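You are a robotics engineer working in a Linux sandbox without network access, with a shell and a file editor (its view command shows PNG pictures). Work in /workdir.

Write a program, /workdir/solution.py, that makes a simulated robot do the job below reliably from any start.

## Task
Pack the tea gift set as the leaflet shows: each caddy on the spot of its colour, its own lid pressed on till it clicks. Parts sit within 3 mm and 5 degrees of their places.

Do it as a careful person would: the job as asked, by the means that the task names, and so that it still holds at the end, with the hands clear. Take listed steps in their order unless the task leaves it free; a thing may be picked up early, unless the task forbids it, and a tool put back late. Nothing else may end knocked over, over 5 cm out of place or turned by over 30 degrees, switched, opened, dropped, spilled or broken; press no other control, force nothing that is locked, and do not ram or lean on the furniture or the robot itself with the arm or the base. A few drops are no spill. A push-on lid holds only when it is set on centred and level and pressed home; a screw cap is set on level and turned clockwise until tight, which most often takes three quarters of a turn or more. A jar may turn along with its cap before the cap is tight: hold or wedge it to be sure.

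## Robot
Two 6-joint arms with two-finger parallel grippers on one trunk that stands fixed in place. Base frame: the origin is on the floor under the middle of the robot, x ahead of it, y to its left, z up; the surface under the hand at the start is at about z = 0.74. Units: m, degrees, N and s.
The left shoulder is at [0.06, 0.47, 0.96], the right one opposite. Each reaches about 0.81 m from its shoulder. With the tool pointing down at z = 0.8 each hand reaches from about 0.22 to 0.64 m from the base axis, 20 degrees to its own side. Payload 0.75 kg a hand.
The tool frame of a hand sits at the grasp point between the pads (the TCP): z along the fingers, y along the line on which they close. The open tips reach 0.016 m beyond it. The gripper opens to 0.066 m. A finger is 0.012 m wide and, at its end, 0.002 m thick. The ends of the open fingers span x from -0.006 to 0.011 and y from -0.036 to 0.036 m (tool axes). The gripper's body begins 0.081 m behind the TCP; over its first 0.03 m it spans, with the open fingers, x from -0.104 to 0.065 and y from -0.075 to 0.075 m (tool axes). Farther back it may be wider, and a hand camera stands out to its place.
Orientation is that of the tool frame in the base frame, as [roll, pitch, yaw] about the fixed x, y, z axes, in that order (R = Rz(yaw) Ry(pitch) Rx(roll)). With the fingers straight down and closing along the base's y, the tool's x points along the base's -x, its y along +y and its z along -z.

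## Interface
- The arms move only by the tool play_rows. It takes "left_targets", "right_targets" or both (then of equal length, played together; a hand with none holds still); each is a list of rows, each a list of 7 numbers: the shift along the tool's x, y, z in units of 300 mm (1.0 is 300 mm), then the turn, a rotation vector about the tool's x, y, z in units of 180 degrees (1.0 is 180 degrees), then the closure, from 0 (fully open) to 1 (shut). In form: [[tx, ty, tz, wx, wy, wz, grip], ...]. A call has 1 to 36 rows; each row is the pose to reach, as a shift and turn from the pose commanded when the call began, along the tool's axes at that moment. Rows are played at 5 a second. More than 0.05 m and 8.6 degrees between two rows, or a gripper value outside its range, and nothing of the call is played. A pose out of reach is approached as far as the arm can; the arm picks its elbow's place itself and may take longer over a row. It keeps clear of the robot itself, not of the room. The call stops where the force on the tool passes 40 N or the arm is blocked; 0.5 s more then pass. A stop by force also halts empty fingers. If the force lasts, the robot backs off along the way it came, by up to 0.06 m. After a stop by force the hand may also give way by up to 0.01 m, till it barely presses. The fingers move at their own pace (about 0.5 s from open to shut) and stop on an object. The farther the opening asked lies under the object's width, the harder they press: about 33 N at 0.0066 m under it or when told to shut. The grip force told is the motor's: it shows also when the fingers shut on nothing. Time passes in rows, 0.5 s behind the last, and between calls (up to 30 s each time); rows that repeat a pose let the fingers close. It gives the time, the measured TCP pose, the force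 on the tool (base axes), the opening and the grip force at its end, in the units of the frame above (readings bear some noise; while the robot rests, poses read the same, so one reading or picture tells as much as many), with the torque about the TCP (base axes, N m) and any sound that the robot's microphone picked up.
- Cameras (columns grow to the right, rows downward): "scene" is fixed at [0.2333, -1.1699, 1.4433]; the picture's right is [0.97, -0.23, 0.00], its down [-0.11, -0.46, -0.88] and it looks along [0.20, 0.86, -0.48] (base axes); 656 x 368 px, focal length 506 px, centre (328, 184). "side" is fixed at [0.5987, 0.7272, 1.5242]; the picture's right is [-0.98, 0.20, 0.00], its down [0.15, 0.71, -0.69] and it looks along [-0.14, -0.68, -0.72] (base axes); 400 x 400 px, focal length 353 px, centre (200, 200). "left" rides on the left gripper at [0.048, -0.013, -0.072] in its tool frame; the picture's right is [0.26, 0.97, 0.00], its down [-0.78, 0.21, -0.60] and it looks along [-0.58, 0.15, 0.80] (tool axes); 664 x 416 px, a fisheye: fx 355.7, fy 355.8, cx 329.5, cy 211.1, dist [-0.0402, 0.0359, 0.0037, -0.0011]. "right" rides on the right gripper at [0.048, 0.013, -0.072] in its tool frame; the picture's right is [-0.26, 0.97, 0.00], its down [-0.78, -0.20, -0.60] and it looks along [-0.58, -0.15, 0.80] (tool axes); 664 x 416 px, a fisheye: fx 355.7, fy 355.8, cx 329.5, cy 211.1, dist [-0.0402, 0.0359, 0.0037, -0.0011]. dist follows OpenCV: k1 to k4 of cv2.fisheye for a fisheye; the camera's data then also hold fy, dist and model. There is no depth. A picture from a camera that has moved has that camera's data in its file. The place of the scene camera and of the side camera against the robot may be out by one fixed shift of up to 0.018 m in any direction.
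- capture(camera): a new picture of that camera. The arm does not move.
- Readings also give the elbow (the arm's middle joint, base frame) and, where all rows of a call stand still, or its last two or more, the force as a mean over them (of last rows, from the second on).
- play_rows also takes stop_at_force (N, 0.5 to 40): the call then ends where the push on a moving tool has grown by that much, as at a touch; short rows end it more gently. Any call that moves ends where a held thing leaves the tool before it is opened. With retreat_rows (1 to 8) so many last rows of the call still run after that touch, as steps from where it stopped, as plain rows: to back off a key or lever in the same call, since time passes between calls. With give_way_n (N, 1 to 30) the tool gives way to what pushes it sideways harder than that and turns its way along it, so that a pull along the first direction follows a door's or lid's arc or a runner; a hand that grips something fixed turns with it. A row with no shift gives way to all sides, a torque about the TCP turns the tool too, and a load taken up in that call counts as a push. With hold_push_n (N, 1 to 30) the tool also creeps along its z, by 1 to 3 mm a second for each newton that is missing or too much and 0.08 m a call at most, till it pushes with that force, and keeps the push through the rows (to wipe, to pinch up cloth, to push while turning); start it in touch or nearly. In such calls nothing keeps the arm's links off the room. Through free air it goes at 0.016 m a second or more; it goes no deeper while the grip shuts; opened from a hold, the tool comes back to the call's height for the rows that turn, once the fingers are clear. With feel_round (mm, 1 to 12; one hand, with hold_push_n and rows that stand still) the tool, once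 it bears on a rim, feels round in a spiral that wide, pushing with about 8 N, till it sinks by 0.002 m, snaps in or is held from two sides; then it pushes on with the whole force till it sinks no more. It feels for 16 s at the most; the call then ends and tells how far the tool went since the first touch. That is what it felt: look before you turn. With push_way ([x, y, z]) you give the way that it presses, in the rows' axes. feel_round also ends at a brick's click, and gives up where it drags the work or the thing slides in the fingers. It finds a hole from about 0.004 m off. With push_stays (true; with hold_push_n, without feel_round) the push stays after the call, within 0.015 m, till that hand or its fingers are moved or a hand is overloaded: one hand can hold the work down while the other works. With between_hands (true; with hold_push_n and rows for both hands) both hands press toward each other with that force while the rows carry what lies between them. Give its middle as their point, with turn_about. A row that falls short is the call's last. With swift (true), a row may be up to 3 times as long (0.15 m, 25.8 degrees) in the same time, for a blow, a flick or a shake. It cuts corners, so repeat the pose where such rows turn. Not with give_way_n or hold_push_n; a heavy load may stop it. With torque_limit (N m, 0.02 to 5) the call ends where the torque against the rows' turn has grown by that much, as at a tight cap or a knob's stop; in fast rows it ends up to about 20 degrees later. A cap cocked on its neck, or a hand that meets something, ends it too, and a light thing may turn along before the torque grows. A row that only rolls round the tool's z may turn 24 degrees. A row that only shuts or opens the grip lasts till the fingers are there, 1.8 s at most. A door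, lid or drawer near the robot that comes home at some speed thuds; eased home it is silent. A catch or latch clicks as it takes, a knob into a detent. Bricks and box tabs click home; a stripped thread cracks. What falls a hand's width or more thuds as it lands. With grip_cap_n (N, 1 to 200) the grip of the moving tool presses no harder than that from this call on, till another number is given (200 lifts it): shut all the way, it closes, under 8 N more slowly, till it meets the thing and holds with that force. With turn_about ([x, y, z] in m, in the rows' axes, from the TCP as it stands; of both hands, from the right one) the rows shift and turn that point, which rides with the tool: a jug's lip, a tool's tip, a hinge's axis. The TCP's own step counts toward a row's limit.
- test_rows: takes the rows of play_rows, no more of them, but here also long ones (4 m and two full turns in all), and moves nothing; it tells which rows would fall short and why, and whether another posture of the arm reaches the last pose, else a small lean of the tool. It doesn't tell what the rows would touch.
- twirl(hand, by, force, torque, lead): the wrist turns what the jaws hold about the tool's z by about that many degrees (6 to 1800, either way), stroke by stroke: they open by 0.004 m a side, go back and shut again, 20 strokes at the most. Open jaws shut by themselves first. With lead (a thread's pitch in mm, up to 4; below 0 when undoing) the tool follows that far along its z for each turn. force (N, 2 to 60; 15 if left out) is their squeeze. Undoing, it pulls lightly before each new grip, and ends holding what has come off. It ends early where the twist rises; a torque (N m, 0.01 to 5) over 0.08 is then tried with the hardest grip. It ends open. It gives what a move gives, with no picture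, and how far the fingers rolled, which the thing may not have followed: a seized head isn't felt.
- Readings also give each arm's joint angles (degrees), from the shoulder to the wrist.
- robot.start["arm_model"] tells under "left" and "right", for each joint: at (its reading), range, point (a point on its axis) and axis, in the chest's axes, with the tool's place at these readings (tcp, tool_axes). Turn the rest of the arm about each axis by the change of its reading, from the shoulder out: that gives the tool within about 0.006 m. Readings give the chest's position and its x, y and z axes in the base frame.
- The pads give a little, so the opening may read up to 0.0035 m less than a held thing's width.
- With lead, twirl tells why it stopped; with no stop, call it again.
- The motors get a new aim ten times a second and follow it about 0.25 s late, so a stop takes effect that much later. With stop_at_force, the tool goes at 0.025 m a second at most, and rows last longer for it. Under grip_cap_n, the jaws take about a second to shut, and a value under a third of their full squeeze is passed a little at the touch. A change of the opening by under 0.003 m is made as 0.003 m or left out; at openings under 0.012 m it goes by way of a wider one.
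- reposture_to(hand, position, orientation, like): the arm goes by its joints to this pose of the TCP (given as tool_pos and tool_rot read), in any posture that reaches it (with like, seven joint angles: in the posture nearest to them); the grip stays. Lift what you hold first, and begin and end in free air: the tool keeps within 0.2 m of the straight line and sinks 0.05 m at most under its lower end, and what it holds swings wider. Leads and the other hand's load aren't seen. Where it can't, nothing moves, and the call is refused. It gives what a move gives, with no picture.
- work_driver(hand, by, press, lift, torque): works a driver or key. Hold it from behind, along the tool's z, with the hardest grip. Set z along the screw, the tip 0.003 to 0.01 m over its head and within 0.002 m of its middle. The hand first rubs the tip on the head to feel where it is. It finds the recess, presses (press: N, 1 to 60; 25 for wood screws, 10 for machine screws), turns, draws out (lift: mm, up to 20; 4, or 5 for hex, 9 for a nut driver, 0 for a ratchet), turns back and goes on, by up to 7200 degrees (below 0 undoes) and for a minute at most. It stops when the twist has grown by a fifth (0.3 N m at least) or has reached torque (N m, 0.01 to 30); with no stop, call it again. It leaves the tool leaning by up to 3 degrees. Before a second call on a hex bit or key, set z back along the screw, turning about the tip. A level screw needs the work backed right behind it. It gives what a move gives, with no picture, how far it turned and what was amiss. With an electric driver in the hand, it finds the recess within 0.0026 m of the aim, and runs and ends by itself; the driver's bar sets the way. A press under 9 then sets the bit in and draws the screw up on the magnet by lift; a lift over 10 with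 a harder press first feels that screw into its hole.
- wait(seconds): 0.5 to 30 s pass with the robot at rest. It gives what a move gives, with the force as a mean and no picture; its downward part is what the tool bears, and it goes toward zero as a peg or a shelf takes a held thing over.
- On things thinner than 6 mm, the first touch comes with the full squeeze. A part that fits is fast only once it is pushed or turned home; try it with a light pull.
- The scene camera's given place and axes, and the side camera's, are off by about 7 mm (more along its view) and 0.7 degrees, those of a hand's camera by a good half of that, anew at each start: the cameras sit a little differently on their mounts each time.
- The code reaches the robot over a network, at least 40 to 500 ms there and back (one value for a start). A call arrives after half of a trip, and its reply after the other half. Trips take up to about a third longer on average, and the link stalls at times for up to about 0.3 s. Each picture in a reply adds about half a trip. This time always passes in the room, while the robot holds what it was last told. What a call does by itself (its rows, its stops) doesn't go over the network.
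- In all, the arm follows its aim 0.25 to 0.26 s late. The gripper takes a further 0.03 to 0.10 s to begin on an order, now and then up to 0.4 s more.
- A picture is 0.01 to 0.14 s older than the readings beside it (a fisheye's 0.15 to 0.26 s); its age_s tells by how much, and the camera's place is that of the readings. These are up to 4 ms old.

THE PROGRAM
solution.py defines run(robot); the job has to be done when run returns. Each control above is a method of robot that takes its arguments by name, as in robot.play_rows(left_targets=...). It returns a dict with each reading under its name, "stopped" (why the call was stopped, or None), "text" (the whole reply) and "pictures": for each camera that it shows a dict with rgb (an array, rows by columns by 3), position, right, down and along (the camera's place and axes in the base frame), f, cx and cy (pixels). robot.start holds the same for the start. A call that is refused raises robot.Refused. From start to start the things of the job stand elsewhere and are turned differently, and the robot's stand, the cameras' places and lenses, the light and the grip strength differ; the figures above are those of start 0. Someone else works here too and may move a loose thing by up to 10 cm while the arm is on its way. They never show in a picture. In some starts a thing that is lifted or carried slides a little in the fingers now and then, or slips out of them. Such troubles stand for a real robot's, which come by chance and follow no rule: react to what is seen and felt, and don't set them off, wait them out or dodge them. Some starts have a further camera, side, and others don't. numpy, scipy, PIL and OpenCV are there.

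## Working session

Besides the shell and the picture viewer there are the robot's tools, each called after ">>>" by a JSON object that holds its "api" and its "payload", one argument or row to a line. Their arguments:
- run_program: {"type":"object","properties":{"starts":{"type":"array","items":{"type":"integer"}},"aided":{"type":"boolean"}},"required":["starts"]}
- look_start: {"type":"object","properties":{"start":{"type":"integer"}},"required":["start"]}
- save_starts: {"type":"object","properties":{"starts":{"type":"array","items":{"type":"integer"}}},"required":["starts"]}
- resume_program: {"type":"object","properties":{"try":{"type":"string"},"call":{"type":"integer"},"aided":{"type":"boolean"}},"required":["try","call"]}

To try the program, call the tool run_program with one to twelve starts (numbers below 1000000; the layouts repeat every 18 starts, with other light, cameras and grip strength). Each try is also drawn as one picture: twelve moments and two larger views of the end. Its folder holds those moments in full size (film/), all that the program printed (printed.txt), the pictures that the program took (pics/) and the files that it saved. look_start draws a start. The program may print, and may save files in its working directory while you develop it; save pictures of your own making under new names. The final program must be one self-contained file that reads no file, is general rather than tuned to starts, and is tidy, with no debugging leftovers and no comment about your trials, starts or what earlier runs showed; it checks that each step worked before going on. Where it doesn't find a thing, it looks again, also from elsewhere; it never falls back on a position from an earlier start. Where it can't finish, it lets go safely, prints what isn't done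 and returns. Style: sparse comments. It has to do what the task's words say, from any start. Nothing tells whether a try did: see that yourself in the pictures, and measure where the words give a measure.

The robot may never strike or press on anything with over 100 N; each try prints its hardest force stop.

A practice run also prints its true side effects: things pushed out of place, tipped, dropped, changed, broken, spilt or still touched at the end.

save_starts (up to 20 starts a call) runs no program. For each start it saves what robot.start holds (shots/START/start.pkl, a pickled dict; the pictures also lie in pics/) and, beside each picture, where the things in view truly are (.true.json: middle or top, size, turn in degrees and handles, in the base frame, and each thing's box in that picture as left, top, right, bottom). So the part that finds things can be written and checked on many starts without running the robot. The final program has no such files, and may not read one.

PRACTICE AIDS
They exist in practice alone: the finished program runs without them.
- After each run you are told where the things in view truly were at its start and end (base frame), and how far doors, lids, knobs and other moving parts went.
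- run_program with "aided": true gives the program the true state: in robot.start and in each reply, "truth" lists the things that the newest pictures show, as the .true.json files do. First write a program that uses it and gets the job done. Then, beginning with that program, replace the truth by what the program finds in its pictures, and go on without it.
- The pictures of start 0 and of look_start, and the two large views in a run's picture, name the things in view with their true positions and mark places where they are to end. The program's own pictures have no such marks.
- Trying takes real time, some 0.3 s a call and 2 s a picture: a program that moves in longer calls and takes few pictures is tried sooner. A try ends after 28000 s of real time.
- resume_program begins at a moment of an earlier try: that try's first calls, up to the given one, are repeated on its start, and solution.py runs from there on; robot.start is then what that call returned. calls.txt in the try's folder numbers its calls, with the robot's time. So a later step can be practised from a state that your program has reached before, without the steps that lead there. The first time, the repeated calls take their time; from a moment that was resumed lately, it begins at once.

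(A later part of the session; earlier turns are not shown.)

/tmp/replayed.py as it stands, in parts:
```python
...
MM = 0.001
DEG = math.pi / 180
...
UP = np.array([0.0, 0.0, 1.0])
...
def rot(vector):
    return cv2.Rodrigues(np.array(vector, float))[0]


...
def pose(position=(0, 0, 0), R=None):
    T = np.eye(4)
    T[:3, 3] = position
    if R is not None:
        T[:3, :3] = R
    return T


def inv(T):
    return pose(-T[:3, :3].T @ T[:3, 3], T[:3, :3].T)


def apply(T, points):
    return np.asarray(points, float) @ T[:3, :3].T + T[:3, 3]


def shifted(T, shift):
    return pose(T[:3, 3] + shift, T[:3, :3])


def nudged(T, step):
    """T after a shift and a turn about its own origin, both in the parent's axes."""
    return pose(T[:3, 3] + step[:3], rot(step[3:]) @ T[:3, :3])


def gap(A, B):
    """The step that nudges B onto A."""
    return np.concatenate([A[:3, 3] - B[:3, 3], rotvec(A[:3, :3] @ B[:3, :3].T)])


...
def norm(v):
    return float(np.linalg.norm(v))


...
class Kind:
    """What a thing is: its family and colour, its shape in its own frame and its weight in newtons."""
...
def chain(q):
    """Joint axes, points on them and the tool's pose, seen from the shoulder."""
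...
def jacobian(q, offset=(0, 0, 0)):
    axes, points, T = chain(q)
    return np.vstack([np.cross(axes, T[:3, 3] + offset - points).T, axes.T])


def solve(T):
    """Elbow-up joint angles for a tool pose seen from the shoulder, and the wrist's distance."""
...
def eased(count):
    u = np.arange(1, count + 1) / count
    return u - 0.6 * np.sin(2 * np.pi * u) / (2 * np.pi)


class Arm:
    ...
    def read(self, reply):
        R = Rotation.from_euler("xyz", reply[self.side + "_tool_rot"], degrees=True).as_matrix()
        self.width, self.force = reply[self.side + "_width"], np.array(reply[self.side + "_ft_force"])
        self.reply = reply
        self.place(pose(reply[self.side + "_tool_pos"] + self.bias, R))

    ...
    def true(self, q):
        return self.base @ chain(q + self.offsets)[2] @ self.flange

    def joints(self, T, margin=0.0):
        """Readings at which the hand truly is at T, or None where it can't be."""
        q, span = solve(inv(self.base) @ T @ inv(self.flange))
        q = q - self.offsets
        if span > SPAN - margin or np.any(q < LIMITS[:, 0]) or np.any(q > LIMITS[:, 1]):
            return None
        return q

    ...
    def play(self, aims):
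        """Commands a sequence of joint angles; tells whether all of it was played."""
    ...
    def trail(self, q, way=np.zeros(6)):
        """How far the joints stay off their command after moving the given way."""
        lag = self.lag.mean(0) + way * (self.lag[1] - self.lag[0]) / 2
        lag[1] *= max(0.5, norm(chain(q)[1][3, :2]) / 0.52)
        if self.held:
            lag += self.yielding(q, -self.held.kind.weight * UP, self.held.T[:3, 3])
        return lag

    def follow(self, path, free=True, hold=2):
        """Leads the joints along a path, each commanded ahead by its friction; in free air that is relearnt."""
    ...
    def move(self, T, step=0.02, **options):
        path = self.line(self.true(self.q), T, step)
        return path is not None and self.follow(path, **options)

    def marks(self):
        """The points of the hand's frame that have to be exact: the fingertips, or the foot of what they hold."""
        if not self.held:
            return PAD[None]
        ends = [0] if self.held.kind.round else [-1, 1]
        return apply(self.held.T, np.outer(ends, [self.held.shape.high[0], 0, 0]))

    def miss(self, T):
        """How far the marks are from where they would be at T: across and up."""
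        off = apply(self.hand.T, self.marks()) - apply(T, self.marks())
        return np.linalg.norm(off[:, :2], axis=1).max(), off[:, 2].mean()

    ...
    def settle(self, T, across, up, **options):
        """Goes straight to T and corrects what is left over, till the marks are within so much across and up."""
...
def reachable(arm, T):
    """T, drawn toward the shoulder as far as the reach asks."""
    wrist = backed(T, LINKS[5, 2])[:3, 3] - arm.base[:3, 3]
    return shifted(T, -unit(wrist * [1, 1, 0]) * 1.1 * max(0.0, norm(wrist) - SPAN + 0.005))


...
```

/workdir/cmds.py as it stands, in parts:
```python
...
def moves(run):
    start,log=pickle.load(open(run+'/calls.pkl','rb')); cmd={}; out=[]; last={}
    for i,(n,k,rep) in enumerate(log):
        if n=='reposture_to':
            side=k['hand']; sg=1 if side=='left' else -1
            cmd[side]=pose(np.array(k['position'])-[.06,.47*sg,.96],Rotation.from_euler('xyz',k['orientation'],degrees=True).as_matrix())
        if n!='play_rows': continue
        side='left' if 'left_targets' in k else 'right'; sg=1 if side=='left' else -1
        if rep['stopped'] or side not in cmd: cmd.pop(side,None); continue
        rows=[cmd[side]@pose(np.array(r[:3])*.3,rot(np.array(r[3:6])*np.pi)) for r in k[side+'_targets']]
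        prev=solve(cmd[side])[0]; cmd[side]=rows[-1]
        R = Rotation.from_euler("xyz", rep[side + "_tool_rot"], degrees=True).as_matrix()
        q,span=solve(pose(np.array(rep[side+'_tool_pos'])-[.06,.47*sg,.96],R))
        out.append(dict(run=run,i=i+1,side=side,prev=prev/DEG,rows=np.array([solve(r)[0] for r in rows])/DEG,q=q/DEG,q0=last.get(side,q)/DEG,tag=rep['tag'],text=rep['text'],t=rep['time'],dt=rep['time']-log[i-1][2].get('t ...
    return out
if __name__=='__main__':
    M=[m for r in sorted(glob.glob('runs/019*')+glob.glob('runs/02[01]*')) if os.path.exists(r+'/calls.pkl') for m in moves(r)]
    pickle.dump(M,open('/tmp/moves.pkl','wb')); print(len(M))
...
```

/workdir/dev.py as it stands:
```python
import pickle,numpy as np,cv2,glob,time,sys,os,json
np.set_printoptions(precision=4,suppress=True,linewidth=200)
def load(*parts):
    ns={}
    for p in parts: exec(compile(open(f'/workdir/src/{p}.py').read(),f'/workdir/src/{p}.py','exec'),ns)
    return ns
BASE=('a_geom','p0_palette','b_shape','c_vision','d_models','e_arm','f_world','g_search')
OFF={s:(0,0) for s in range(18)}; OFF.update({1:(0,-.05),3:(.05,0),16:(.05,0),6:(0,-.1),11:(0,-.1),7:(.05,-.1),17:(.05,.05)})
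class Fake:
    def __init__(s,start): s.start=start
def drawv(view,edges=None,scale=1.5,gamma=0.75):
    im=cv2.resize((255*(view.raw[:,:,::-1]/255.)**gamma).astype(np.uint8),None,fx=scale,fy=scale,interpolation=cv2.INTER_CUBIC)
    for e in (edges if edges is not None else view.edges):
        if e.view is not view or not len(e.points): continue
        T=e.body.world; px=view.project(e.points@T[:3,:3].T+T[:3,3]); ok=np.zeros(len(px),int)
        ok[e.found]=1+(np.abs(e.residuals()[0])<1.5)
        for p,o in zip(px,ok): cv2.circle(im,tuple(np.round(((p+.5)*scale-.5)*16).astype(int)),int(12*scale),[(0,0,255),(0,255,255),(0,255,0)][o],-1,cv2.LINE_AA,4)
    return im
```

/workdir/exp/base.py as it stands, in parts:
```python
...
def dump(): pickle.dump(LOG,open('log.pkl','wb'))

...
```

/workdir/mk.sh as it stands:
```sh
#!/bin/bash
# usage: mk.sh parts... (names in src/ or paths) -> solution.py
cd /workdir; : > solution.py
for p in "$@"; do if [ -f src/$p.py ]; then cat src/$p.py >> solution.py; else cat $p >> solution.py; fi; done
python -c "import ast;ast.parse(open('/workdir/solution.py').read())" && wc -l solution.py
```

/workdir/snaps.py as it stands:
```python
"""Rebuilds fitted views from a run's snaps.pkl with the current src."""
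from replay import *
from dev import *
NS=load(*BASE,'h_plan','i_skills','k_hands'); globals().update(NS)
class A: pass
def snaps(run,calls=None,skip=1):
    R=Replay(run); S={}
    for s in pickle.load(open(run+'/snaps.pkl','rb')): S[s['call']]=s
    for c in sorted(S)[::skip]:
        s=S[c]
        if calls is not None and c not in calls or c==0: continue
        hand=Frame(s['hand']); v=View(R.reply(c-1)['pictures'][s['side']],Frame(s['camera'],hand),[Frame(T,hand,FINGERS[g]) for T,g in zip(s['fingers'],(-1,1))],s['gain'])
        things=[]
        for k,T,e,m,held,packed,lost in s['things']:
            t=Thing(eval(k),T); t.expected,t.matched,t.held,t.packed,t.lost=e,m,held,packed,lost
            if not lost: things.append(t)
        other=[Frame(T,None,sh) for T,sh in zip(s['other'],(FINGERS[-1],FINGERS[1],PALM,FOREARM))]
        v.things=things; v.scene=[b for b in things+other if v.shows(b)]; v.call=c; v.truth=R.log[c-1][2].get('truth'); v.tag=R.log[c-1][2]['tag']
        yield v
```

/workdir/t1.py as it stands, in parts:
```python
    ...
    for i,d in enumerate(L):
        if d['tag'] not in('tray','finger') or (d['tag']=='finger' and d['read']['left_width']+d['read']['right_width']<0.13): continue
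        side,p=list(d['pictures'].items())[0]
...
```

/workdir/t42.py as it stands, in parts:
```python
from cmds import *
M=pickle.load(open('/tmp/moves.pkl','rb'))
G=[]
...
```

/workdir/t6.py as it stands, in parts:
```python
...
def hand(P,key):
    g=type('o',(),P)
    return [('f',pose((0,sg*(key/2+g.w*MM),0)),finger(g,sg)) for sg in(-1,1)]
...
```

```bash
cd /workdir && cat > plant.py <<'EOF'
"""Friction + command-noise model of an arm, to tune settle offline."""
from snaps import *
np.set_printoptions(precision=2,suppress=True,linewidth=220)
TRUE_LAG=np.array([[0.12,2.2,0.92,0.2,0.24,0.18],[-0.12,0.33,0.08,-0.2,-0.24,-0.18]])*DEG
class Plant:
    class Refused(Exception): pass
    def __init__(s,q,rng):
        s.rng=rng; s.q=q.copy(); s.lag=TRUE_LAG+rng.normal(size=(2,6))*[.02,.12,.08,.04,.06,.04]*DEG; s.calls=0; s.noise=np.zeros(6); s.trace=[]
        s.start=s.reply()
    def reply(s):
        T=chain(s.q)[2]; p=T[:3,3]+[.06,.47,.96]+s.rng.normal(size=3)*.0001
        return {'left_tool_pos':p,'left_tool_rot':Rotation.from_matrix(T[:3,:3]).as_euler('xyz',degrees=True).round(1),'left_width':.04,'left_ft_force':[0,0,0],'stopped':None,'left_finger_force':20}
    def play_rows(s,left_targets):
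        s.calls+=1; last=s.command; c=s.command; e=s.rng.normal(size=6)*[.04,.1,.05,.07,.1,.07]*DEG
        for r in left_targets:
            T=c@pose(np.array(r[:3])*.3,rot(np.array(r[3:6])*np.pi))
            if norm(gap(T,last))>1e-7: s.noise=s.rng.normal(size=6)*[.6*MM,.6*MM,.55*MM,*[.1*DEG]*3]; moved=True
            else: continue
            last=T; qc=solve(nudged(T,s.noise))[0]; lag=s.lag+e; lag[:,1]*=max(.5,norm(chain(qc)[1][3,:2])/.52)
            s.q=np.clip(s.q,qc+lag[1],qc+lag[0]); s.trace.append(s.q)
        s.command=last
        return s.reply()
def scenarios():
    if os.path.exists('/tmp/scen.pkl'): return pickle.load(open('/tmp/scen.pkl','rb'))
    S=[]
    for run in sorted(glob.glob('runs/02[01]*')):
        if not os.path.exists(run+'/calls.pkl'): continue
        log=pickle.load(open(run+'/calls.pkl','rb'))[1]; seen=None
        for s in pickle.load(open(run+'/snaps.pkl','rb')):
            tag=log[s['call']-1][2]['tag']; held=[t for t in s['things'] if t[4]]
            if 'line_up' in tag and held and held[0][0][:3] in('CAD','LID','CUP') and held[0][0]!=seen:
                seen=held[0][0]; sg=1 if s['side']=='left' else -1
                S.append((solve(shifted(s['hand'],-np.array([.06,.47*sg,.96])))[0],inv(s['hand'])@held[0][1],held[0][0]))
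    pickle.dump(S,open('/tmp/scen.pkl','wb')); return S
class Held:
    def __init__(s,T,kind): s.T,s.kind,s.shape=T,Kind('caddy',kind.shape,0.0),kind.shape
def trial(A,sc,rng,across=.9*MM,up=1.5*MM):
    q,T,k=sc; P=Plant(q,rng); arm=A(P,'left'); arm.held=Held(T,eval(k)); goal=arm.true(q)
    q0=arm.joints(reachable(arm,shifted(goal,.06*UP)),-.01); q1=arm.joints(shifted(goal,.022*UP),-.01)
    if q0 is None or q1 is None: return None
    P.q=q0.copy(); arm.read(P.reply()); P.command=arm.command=chain(q0-arm.trail(q0))[2]
    arm.follow([q0+(q1-q0)*u for u in eased(4)]); P.calls=0
    arm.settle(goal,across,up); n=P.calls; m=arm.miss(goal)
    low=shifted(arm.hand.T,apply(shifted(goal,-.012*UP),arm.marks()[0])-apply(arm.hand.T,arm.marks()[0]))
    P.trace=[]; arm.move(low,.004,free=False); m2=arm.miss(low)
    return q[2]/DEG,n,m[0]/MM,abs(m[1])/MM,m2[0]/MM,abs(m2[1])/MM
def report(A,name,N=4,**k):
    rng=np.random.default_rng(0); R=np.array([r for sc in scenarios() for _ in range(N) if (r:=trial(A,sc,rng,**k))])
    for lo,hi in ((20,46),(46,60),(60,140)):
        x=R[(R[:,0]>=lo)&(R[:,0]<hi)]
        print(f'{name:10} q3 {lo}-{hi} n={len(x)} calls',x[:,1].mean().round(1),np.percentile(x[:,1],[90,98]),'xy',np.percentile(x[:,2],[50,90,98]),'z',np.percentile(x[:,3],[50,90,98]),'| descent xy',np.percentile(x[:,4],[50,90,98]),'z',np.percentile(x[:,5],[50,90]))
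if __name__=='__main__':
    print(len(scenarios())); report(Arm,'now')
    M=pickle.load(open('/tmp/moves.pkl','rb'))
    import re
    n=[int(l.split('settle')[1].split()[0]) for r in glob.glob('runs/02[01]*/dev.txt') for l in open(r) if '  settle' in l]
    print('real',np.mean(n),np.bincount(n)/len(n))
EOF
export OMP_NUM_THREADS=1; time python plant.py
```

```text
73
now        q3 20-46 n=100 calls 3.2 [7. 7.] xy [0.58 0.88 1.48] z [0.81 1.36 1.8 ] | descent xy [1.01 2.3  3.86] z [ 2.51 10.84]
now        q3 46-60 n=64 calls 3.0 [5. 7.] xy [0.59 0.82 1.14] z [0.71 1.29 1.47] | descent xy [1.56 3.13 4.04] z [1.49 4.25]
now        q3 60-140 n=128 calls 2.3 [4.3 6. ] xy [0.59 0.86 0.9 ] z [0.58 1.24 1.43] | descent xy [1.08 2.46 3.36] z [1.  2.5]
real 2.2450980392156863 [0.02 0.5  0.19 0.1  0.06 0.02 0.02 0.08]
real	0m10.158s
user	0m9.986s
sys	0m0.144s
```

```bash
cd /workdir && cat > t43.py <<'EOF'
from plant import *
import plant
SC=np.array([.6*MM,.6*MM,.55*MM,*[.1*DEG]*3]); JIT=np.array([.05,.16,.1,.08,.12,.08])*DEG
RNG=np.random.default_rng(5); DRAW=RNG.normal(size=(2,96,6)); DRAW=np.concatenate([DRAW,-DRAW],1)
class B(Arm):
    wz=.5; learn=.25; soft=None; wr=.04
    def nudge(self,T,wz,free=True):
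        goal=self.joints(T,-.004)
        if goal is None: return False
        R=chain(goal)[2][:3,:3]
        W=np.vstack([jacobian(goal,R@m)[:3]*[[1],[1],[wz]] for m in self.marks()]+[self.wr*jacobian(goal)[3:]])
        Ji=np.linalg.inv(jacobian(goal)); noise=DRAW[0]*SC@Ji.T+DRAW[1]*JIT
        lo,hi=self.trail(goal,np.ones(6)),self.trail(goal,-np.ones(6))
        mid=goal-self.trail(goal,np.clip((goal-self.q)/(0.3*DEG),-1,1)); sd=(hi-lo)/3+0.1*DEG
        for _ in range(6):
            aims=mid+sd*RNG.normal(size=(120,6)); aims[0]=mid
            at=aims[:,None]+noise
            err=np.square((np.clip(self.q,at+lo,at+hi)-goal)@W.T).sum(2)
            cost=(err if self.soft is None else 1-np.exp(-err/(self.soft*MM)**2/2)).mean(1)
            best=aims[np.argsort(cost)[:15]]; mid,sd=best.mean(0),best.std(0)*1.2
        q0=self.q.copy(); done=self.play([mid]*3)
        if done and free and self.learn:
            way=np.where(np.abs(self.q-q0)>.15*DEG,np.sign(self.q-q0),0); k=way!=0
            if k.any():
                miss=(self.q-mid-self.trail(goal,way))[k]; C=np.cov(noise.T)[np.ix_(k,k)]; P=np.diag(JIT[k]**2)*self.learn
                d=np.zeros(6); d[k]=P@np.linalg.solve(C+P,miss); self.lag+=d*(0.7+0.3*np.outer([-1,1],way))
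        return done
    def settle(self,T,across,up,**o):
        for _ in range(12):
            miss,turn=self.miss(T),norm(gap(self.hand.T,T)[3:])/DEG
            if abs(miss[1])<up and turn<1.5 and miss[0]<across: break
            if not self.nudge(T,min(1,across/up)): return False
        return True
    def move(self,T,step=.02,**o):
        return self.nudge(T,.2,False)
report(Arm,'now')
report(B,'mc')
class C(B): soft=1.0
report(C,'mc soft')
class D(B): learn=0
report(D,'nolearn')
EOF
export OMP_NUM_THREADS=1; time python t43.py
```

```text
now        q3 20-46 n=100 calls 3.2 [7. 7.] xy [0.58 0.88 1.48] z [0.81 1.36 1.8 ] | descent xy [1.01 2.3  3.86] z [ 2.51 10.84]
now        q3 46-60 n=64 calls 3.0 [5. 7.] xy [0.59 0.82 1.14] z [0.71 1.29 1.47] | descent xy [1.56 3.13 4.04] z [1.49 4.25]
now        q3 60-140 n=128 calls 2.3 [4.3 6. ] xy [0.59 0.86 0.9 ] z [0.58 1.24 1.43] | descent xy [1.08 2.46 3.36] z [1.  2.5]
mc         q3 20-46 n=100 calls 3.2 [ 6.1  11.02] xy [0.5  0.83 0.89] z [0.76 1.3  1.49] | descent xy [0.73 1.9  2.63] z [ 1.66 11.59]
mc         q3 46-60 n=64 calls 2.9 [6.4  8.74] xy [0.5  0.86 0.88] z [0.77 1.26 1.41] | descent xy [0.84 1.91 2.86] z [1.5  2.96]
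mc         q3 60-140 n=128 calls 2.5 [5.   7.46] xy [0.53 0.83 0.87] z [0.68 1.2  1.44] | descent xy [0.81 1.48 1.89] z [1.05 2.3 ]
mc soft    q3 20-46 n=100 calls 2.9 [ 5.1  10.02] xy [0.51 0.75 0.83] z [0.76 1.23 1.46] | descent xy [0.75 1.73 2.63] z [ 1.42 11.94]
mc soft    q3 46-60 n=64 calls 2.4 [4.   6.48] xy [0.49 0.78 0.83] z [0.66 1.18 1.34] | descent xy [0.9  2.23 2.57] z [0.71 2.65]
mc soft    q3 60-140 n=128 calls 2.3 [4. 7.] xy [0.51 0.8  0.88] z [0.65 1.17 1.38] | descent xy [0.87 1.8  2.38] z [0.92 2.21]
nolearn    q3 20-46 n=100 calls 2.9 [6. 9.] xy [0.53 0.8  0.87] z [0.68 1.22 1.38] | descent xy [0.84 1.96 2.65] z [ 1.91 10.91]
nolearn    q3 46-60 n=64 calls 2.8 [6.   9.48] xy [0.44 0.83 0.86] z [0.83 1.31 1.44] | descent xy [0.83 1.81 2.75] z [1.78 3.7 ]
nolearn    q3 60-140 n=128 calls 2.3 [4.   6.46] xy [0.55 0.83 0.88] z [0.67 1.3  1.44] | descent xy [1.04 2.09 2.84] z [1.24 2.84]
real	1m34.808s
user	1m17.053s
sys	0m17.728s
```

```bash
cd /workdir && ls && wc -l src/* && cat mkall.sh && cat src/a_geom* src/p0* src/b_shape*
```

```text
anch.pkl
ba.py
bak
cal0.py
cal2.pkl
close.pkl
cmds.py
dev.py
dims.pkl
ed.py
exp
mk.sh
mkall.sh
mod.py
mod2.py
mont.py
moves.pkl
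old_vision.py
pic.py
pics
plant.py
replay.py
rp.py
runs
shots
snaps.py
solution.py
src
st.sh
start0
sv.py
t1.py
t10.py
t11.py
t12.py
t13.py
t14.py
t15.py
t16.py
t17.py
t18.py
t19.py
t2.py
t20.py
t21.py
t22.py
t23.py
t24.py
t25.py
t26.py
t27.py
t28.py
t29.py
t3.py
t30.py
t31.py
t32.py
t33.py
t34.py
t35.py
t36.py
t37.py
t38.py
t39.py
t4.py
t40.py
t41.py
t42.py
t43.py
t5.py
t6.py
t7.py
t8.py
t9.py
tones.pkl
tr.py
v
   102 src/a_geom.py
   154 src/b_shape.py
   242 src/c_vision.py
   129 src/d_models.py
   242 src/e_arm.py
   192 src/f_world.py
   145 src/g_search.py
   258 src/h_plan.py
   218 src/i_skills.py
   146 src/j_job.py
   264 src/k_hands.py
   182 src/old_vision.py
    28 src/p0_palette.py
  2302 total
#!/bin/bash
cd /workdir; ./mk.sh a_geom p0_palette b_shape c_vision d_models e_arm f_world g_search h_plan i_skills k_hands j_job "$@"
"""Packs the tea gift set: dividers, caddies, lids, cups, cover."""
import contextlib
import copy
import itertools
import math

import cv2
import numpy as np
from scipy.spatial.transform import Rotation

MM = 0.001
DEG = math.pi / 180
TABLE_Z = 0.740
MAT_Z = 0.749
UP = np.array([0.0, 0.0, 1.0])


# ---------------------------------------------------------------- geometry

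def rot(vector):
    return cv2.Rodrigues(np.array(vector, float))[0]


def rot_x(degrees):
    return rot([degrees * DEG, 0, 0])


def rot_y(degrees):
    return rot([0, degrees * DEG, 0])


def rot_z(degrees):
    return rot([0, 0, degrees * DEG])


def rotvec(R):
    return Rotation.from_matrix(R).as_rotvec()


def pose(position=(0, 0, 0), R=None):
    T = np.eye(4)
    T[:3, 3] = position
    if R is not None:
        T[:3, :3] = R
    return T


def inv(T):
    return pose(-T[:3, :3].T @ T[:3, 3], T[:3, :3].T)


def apply(T, points):
    return np.asarray(points, float) @ T[:3, :3].T + T[:3, 3]


def shifted(T, shift):
    return pose(T[:3, 3] + shift, T[:3, :3])


def nudged(T, step):
    """T after a shift and a turn about its own origin, both in the parent's axes."""
    return pose(T[:3, 3] + step[:3], rot(step[3:]) @ T[:3, :3])


def gap(A, B):
    """The step that nudges B onto A."""
    return np.concatenate([A[:3, 3] - B[:3, 3], rotvec(A[:3, :3] @ B[:3, :3].T)])


def unit(v):
    v = np.asarray(v, float)
    return v / np.maximum(np.linalg.norm(v, axis=-1, keepdims=True), 1e-12)


def norm(v):
    return float(np.linalg.norm(v))


def angle(a, b):
    return math.acos(np.clip(unit(a) @ unit(b), -1, 1)) / DEG


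def heading(v):
    return math.atan2(v[1], v[0]) / DEG


def swing(a, b):
    """The smallest rotation that takes direction a to direction b."""
    axis = np.cross(a, b)
    if norm(axis) < 1e-9:
        axis = np.cross(a, [0.6, 0.8, 0.1])
    return rot(unit(axis) * angle(a, b) * DEG)


def spread(x, y, z, roll, pitch, yaw):
    """A pose covariance from deviations in millimetres and degrees."""
    return np.diag(np.square([x * MM, y * MM, z * MM, roll * DEG, pitch * DEG, yaw * DEG]))


def carrying(lever):
    """Turns a small step of a body into that of a point which it carries at the lever's end."""
    return np.block([[np.eye(3), np.cross(np.eye(3), lever).T], [np.zeros((3, 3)), np.eye(3)]])


# Usual colour of each surface, and how far its three tones may stray.
PALETTE = {
    "any": (90, 90, 90, 9.0, 9.0, 9.0),
    "hidden": (30, 30, 30, 9.0, 9.0, 9.0),
    "finger": (28, 27, 25, 0.35, 0.08, 0.11),
    "mat": (101, 104, 102, 0.28, 0.06, 0.07),
    "table": (127, 95, 58, 0.30, 0.08, 0.16),
    "holder": (79, 65, 47, 0.38, 0.08, 0.10),
    "cream": (170, 158, 133, 0.32, 0.06, 0.08),
    "gold": (114, 86, 37, 0.35, 0.08, 0.17),
    "red": (77, 28, 27, 0.45, 0.23, 0.14),
    "green": (35, 72, 46, 0.30, 0.19, 0.11),
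    "blue": (33, 56, 98, 0.30, 0.16, 0.21),
    "orange": (152, 78, 34, 0.28, 0.10, 0.23),
    "black": (29, 28, 29, 0.35, 0.07, 0.09),
    "label": (125, 118, 100, 0.30, 0.09, 0.11),
    "tin": (90, 86, 79, 0.38, 0.10, 0.16),
    "lining": (45, 45, 42, 0.50, 0.10, 0.14),
    "tea": (34, 39, 24, 0.35, 0.08, 0.14),
    "china": (124, 126, 122, 0.30, 0.05, 0.08),
    "rim": (166, 168, 169, 0.25, 0.05, 0.07),
    "bowl": (80, 83, 80, 0.32, 0.05, 0.07),
    "stripe": (64, 74, 96, 0.35, 0.11, 0.19),
}
COLOURS = ("green", "blue", "orange", "black")
MIXTURES = {"spot": COLOURS, "mouth": ("lining", "tea"), **{colour + " side": (colour, "label") for colour in COLOURS}}

# ---------------------------------------------------------------- solid models

DIRECTIONS = np.array([[math.sqrt(1 - z * z) * math.cos(2.4 * k), math.sqrt(1 - z * z) * math.sin(2.4 * k), z]
                       for k, z in enumerate(np.linspace(-0.99, 0.99, 100))])


class Shape:
    """A union of convex prisms and upright cone sections, given in millimetres."""

    def __init__(self):
        self.prisms, self.cones, self.lines, self.circles = [], [], [], []

    def prism(self, near, far, material, cap=None, edges=True):
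        """A solid between two matching polygons; cap is the far face's material."""
        near, far = np.array(near, float) * MM, np.array(far, float) * MM
        inside = np.vstack([near, far]).mean(0)
        count = len(near)
        faces = [near, far] + [np.array([near[i - 1], near[i], far[i], far[i - 1]]) for i in range(count)]
        planes = []
        for k, face in enumerate(faces):
            normal = unit(np.cross(face, np.roll(face, -1, 0)).sum(0))
            normal *= np.sign(normal @ (face.mean(0) - inside))
            planes.append([*normal, normal @ face.mean(0), MATERIAL[cap if k == 1 and cap else material]])
        self.prisms.append((np.array(planes), np.vstack([near, far])))
        if edges:
            for i in range(count):
                self.lines += [(near[i - 1], near[i]), (far[i - 1], far[i]), (near[i], far[i])]
        return self

    def box(self, xs, ys, zs, material, top=None, edges=True):
        outline = [(xs[0], ys[0]), (xs[1], ys[0]), (xs[1], ys[1]), (xs[0], ys[1])]
        return self.prism([(*p, zs[0]) for p in outline], [(*p, zs[1]) for p in outline], material, top, edges)

    def cone(self, zs, radii, material, top=None, bottom=None, at=(0, 0), rims=(0, 1)):
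        self.cones.append([*np.multiply([*at, *zs, *radii], MM),
                           *(MATERIAL[m or material] for m in (material, top, bottom))])
        self.circles += [np.multiply([*at, zs[k], radii[k]], MM) for k in rims]
        return self

    def done(self, step):
        width = max([len(p) for p, _ in self.prisms], default=0)
        self.planes = np.array([np.resize(p, (width, 5)) for p, _ in self.prisms])
        self.cones = np.array(self.cones).reshape(-1, 9)
        self.step = step * MM
        points, tangents = [np.zeros((0, 3))], [np.zeros((0, 3))]
        for a, b in self.lines:
            count = int(norm(b - a) / self.step + 0.3)
            points.append(a + np.outer((np.arange(count) + 0.5) / max(count, 1), b - a))
            tangents.append(np.tile(unit(b - a), (count, 1)))
        for x, y, z, radius in self.circles:
            turn = np.linspace(0, 2 * np.pi, 48, endpoint=False)
            points.append(np.column_stack([x + radius * np.cos(turn), y + radius * np.sin(turn), z + 0 * turn]))
            tangents.append(np.column_stack([-np.sin(turn), np.cos(turn), 0 * turn]))
        self.points, self.tangents = np.vstack(points), np.vstack(tangents)
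        corners = [c for _, c in self.prisms]
        for x, y, z0, z1, r0, r1, *_ in self.cones:
            corners.append([[x - max(r0, r1), y - max(r0, r1), z0], [x + max(r0, r1), y + max(r0, r1), z1]])
        corners = np.vstack(corners)
        self.low, self.high = corners.min(0), corners.max(0)
        self.middle, self.radius = (self.low + self.high) / 2, norm(self.high - self.low) / 2
        self.looks = {}
        return self

    def distance(self, points):
        """A lower bound of each point's distance from the solid."""
        nearest = np.full(len(points), np.inf)
        if len(self.planes):
            nearest = (self.planes[..., :3] @ points.T - self.planes[..., 3:4]).max(1).min(0)
        if len(self.cones):
            x, y, z0, z1, r0, r1 = self.cones.T[:6, :, None]
            px, py, pz = points.T
            radial = np.hypot(px - x, py - y) - r0 - (r1 - r0) * np.clip((pz - z0) / (z1 - z0), 0, 1)
            nearest = np.minimum(nearest, np.maximum(radial, np.maximum(z0 - pz, pz - z1)).min(0))
        return nearest

    def skin(self, step):
        """Points along all of the solid's edges."""
        turn = np.linspace(0, 2 * np.pi, 20, endpoint=False)
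        points = [np.column_stack([x + r * np.cos(turn), y + r * np.sin(turn), z + 0 * turn])
                  for x, y, z0, z1, r0, r1, *_ in self.cones for z, r in ((z0, r0), (z1, r1))]
        for _, corners in self.prisms:
            near, far = np.split(corners, 2)
            for a, b in zip([*near, *far, *near], [*np.roll(near, 1, 0), *np.roll(far, 1, 0), *far]):
                points.append(np.linspace(a, b, math.ceil(norm(b - a) / step) + 1))
        points = np.vstack(points)
        return points[np.unique(np.round(points / min(step / 2, 2 * MM)), axis=0, return_index=True)[1]]

    def look(self, k):
        """Surface points seen from direction k and their materials, small areas favoured."""
        if k not in self.looks:
            grid = np.stack(np.meshgrid(*[np.linspace(-1, 1, 70)] * 2, [0]), -1).reshape(-1, 3)
            eye = self.middle + 0.35 * DIRECTIONS[k]
            rays = unit(self.middle + self.radius * grid @ swing(UP, DIRECTIONS[k]).T - eye)
            depth, material = self.cast(eye, rays)
            hit = np.flatnonzero(np.isfinite(depth) & (material > MATERIAL["hidden"]))
            hit = hit[np.argsort(material[hit], kind="stable")]
            share = np.cumsum(np.bincount(material[hit])[material[hit]] ** -0.5)
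            hit = hit[np.searchsorted(share, (np.arange(48) + 0.5) / 48 * share[-1])]
            self.looks[k] = eye + depth[hit, None] * rays[hit], material[hit]
        return self.looks[k]

    def outline(self, eye):
        """Edge samples with tangents, including the cones' silhouettes as seen from eye."""
        points, tangents = [self.points], [self.tangents]
        for x, y, z0, z1, r0, r1, *_ in self.cones:
            count = int((z1 - z0) / self.step + 0.5)
            reach = math.hypot(eye[0] - x, eye[1] - y)
            radius = r0 + (r1 - r0) * (eye[2] - z0) / (z1 - z0)
            if count == 0 or reach <= abs(radius):
                continue
            for sign in (-1, 1):
                turn = math.atan2(eye[1] - y, eye[0] - x) + sign * math.acos(radius / reach)
                a, b = (np.array([x + r * math.cos(turn), y + r * math.sin(turn), z]) for r, z in ((r0, z0), (r1, z1)))
                points.append(a + np.outer((np.arange(count) + 0.5) / count, b - a))
                tangents.append(np.tile(unit(b - a), (count, 1)))
        return np.vstack(points), np.vstack(tangents)

    def cast(self, eye, rays):
        """Distance to the first hit along each ray, and the material there."""
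        depth, material = np.full(len(rays), np.inf), np.zeros(len(rays), int)
        rays = np.where(np.abs(rays) < 1e-9, 1e-9, rays)
        a, b = (self.low - eye) / rays, (self.high - eye) / rays
        near = np.flatnonzero(np.maximum(np.minimum(a, b).max(1), 0) <= np.maximum(a, b).min(1))
        if len(near) == 0:
            return depth, material
        rays, hits, kinds = rays[near], [], []
        with np.errstate(divide="ignore", invalid="ignore"):
            if len(self.planes):
                slope = np.einsum("mkj,nj->kmn", self.planes[..., :3], rays, optimize=True)
                reach = (self.planes[..., 3] - self.planes[..., :3] @ eye).T[..., None] / slope
                enter = np.where(slope < 0, reach, -np.inf)
                first, leave = enter.max(0), np.where(slope > 0, reach, np.inf).min(0)
                hits.append(np.where((first <= leave) & (first > 0), first, np.inf))
                kinds.append(np.take_along_axis(self.planes[..., 4], enter.argmax(0), 1))
            if len(self.cones):
                x, y, z0, z1, r0, r1, side, top, bottom = self.cones.T[..., None]
                ex, ey, slope = eye[0] - x, eye[1] - y, (r1 - r0) / (z1 - z0)
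                radius = r0 + slope * (eye[2] - z0)
                dx, dy, dz = rays.T
                qa = dx * dx + dy * dy - (slope * dz) ** 2
                qb = ex * dx + ey * dy - radius * slope * dz
                t = (-qb - np.sqrt(qb * qb - qa * (ex * ex + ey * ey - radius * radius))) / qa
                z = eye[2] + t * dz
                hits.append(np.where((t > 0) & (z >= z0) & (z <= z1), t, np.inf))
                kinds.append(side + 0 * dz)
                for level, radius, kind in ((z1, r1, top), (z0, r0, bottom)):
                    t = (level - eye[2]) / dz
                    hits.append(np.where((t > 0) & (np.hypot(ex + t * dx, ey + t * dy) <= radius), t, np.inf))
                    kinds.append(kind + 0 * dz)
        hits, kinds = np.vstack(hits), np.vstack(kinds)
        first, each = hits.argmin(0), np.arange(len(near))
        depth[near], material[near] = hits[first, each], kinds[first, each]
        return depth, material
```

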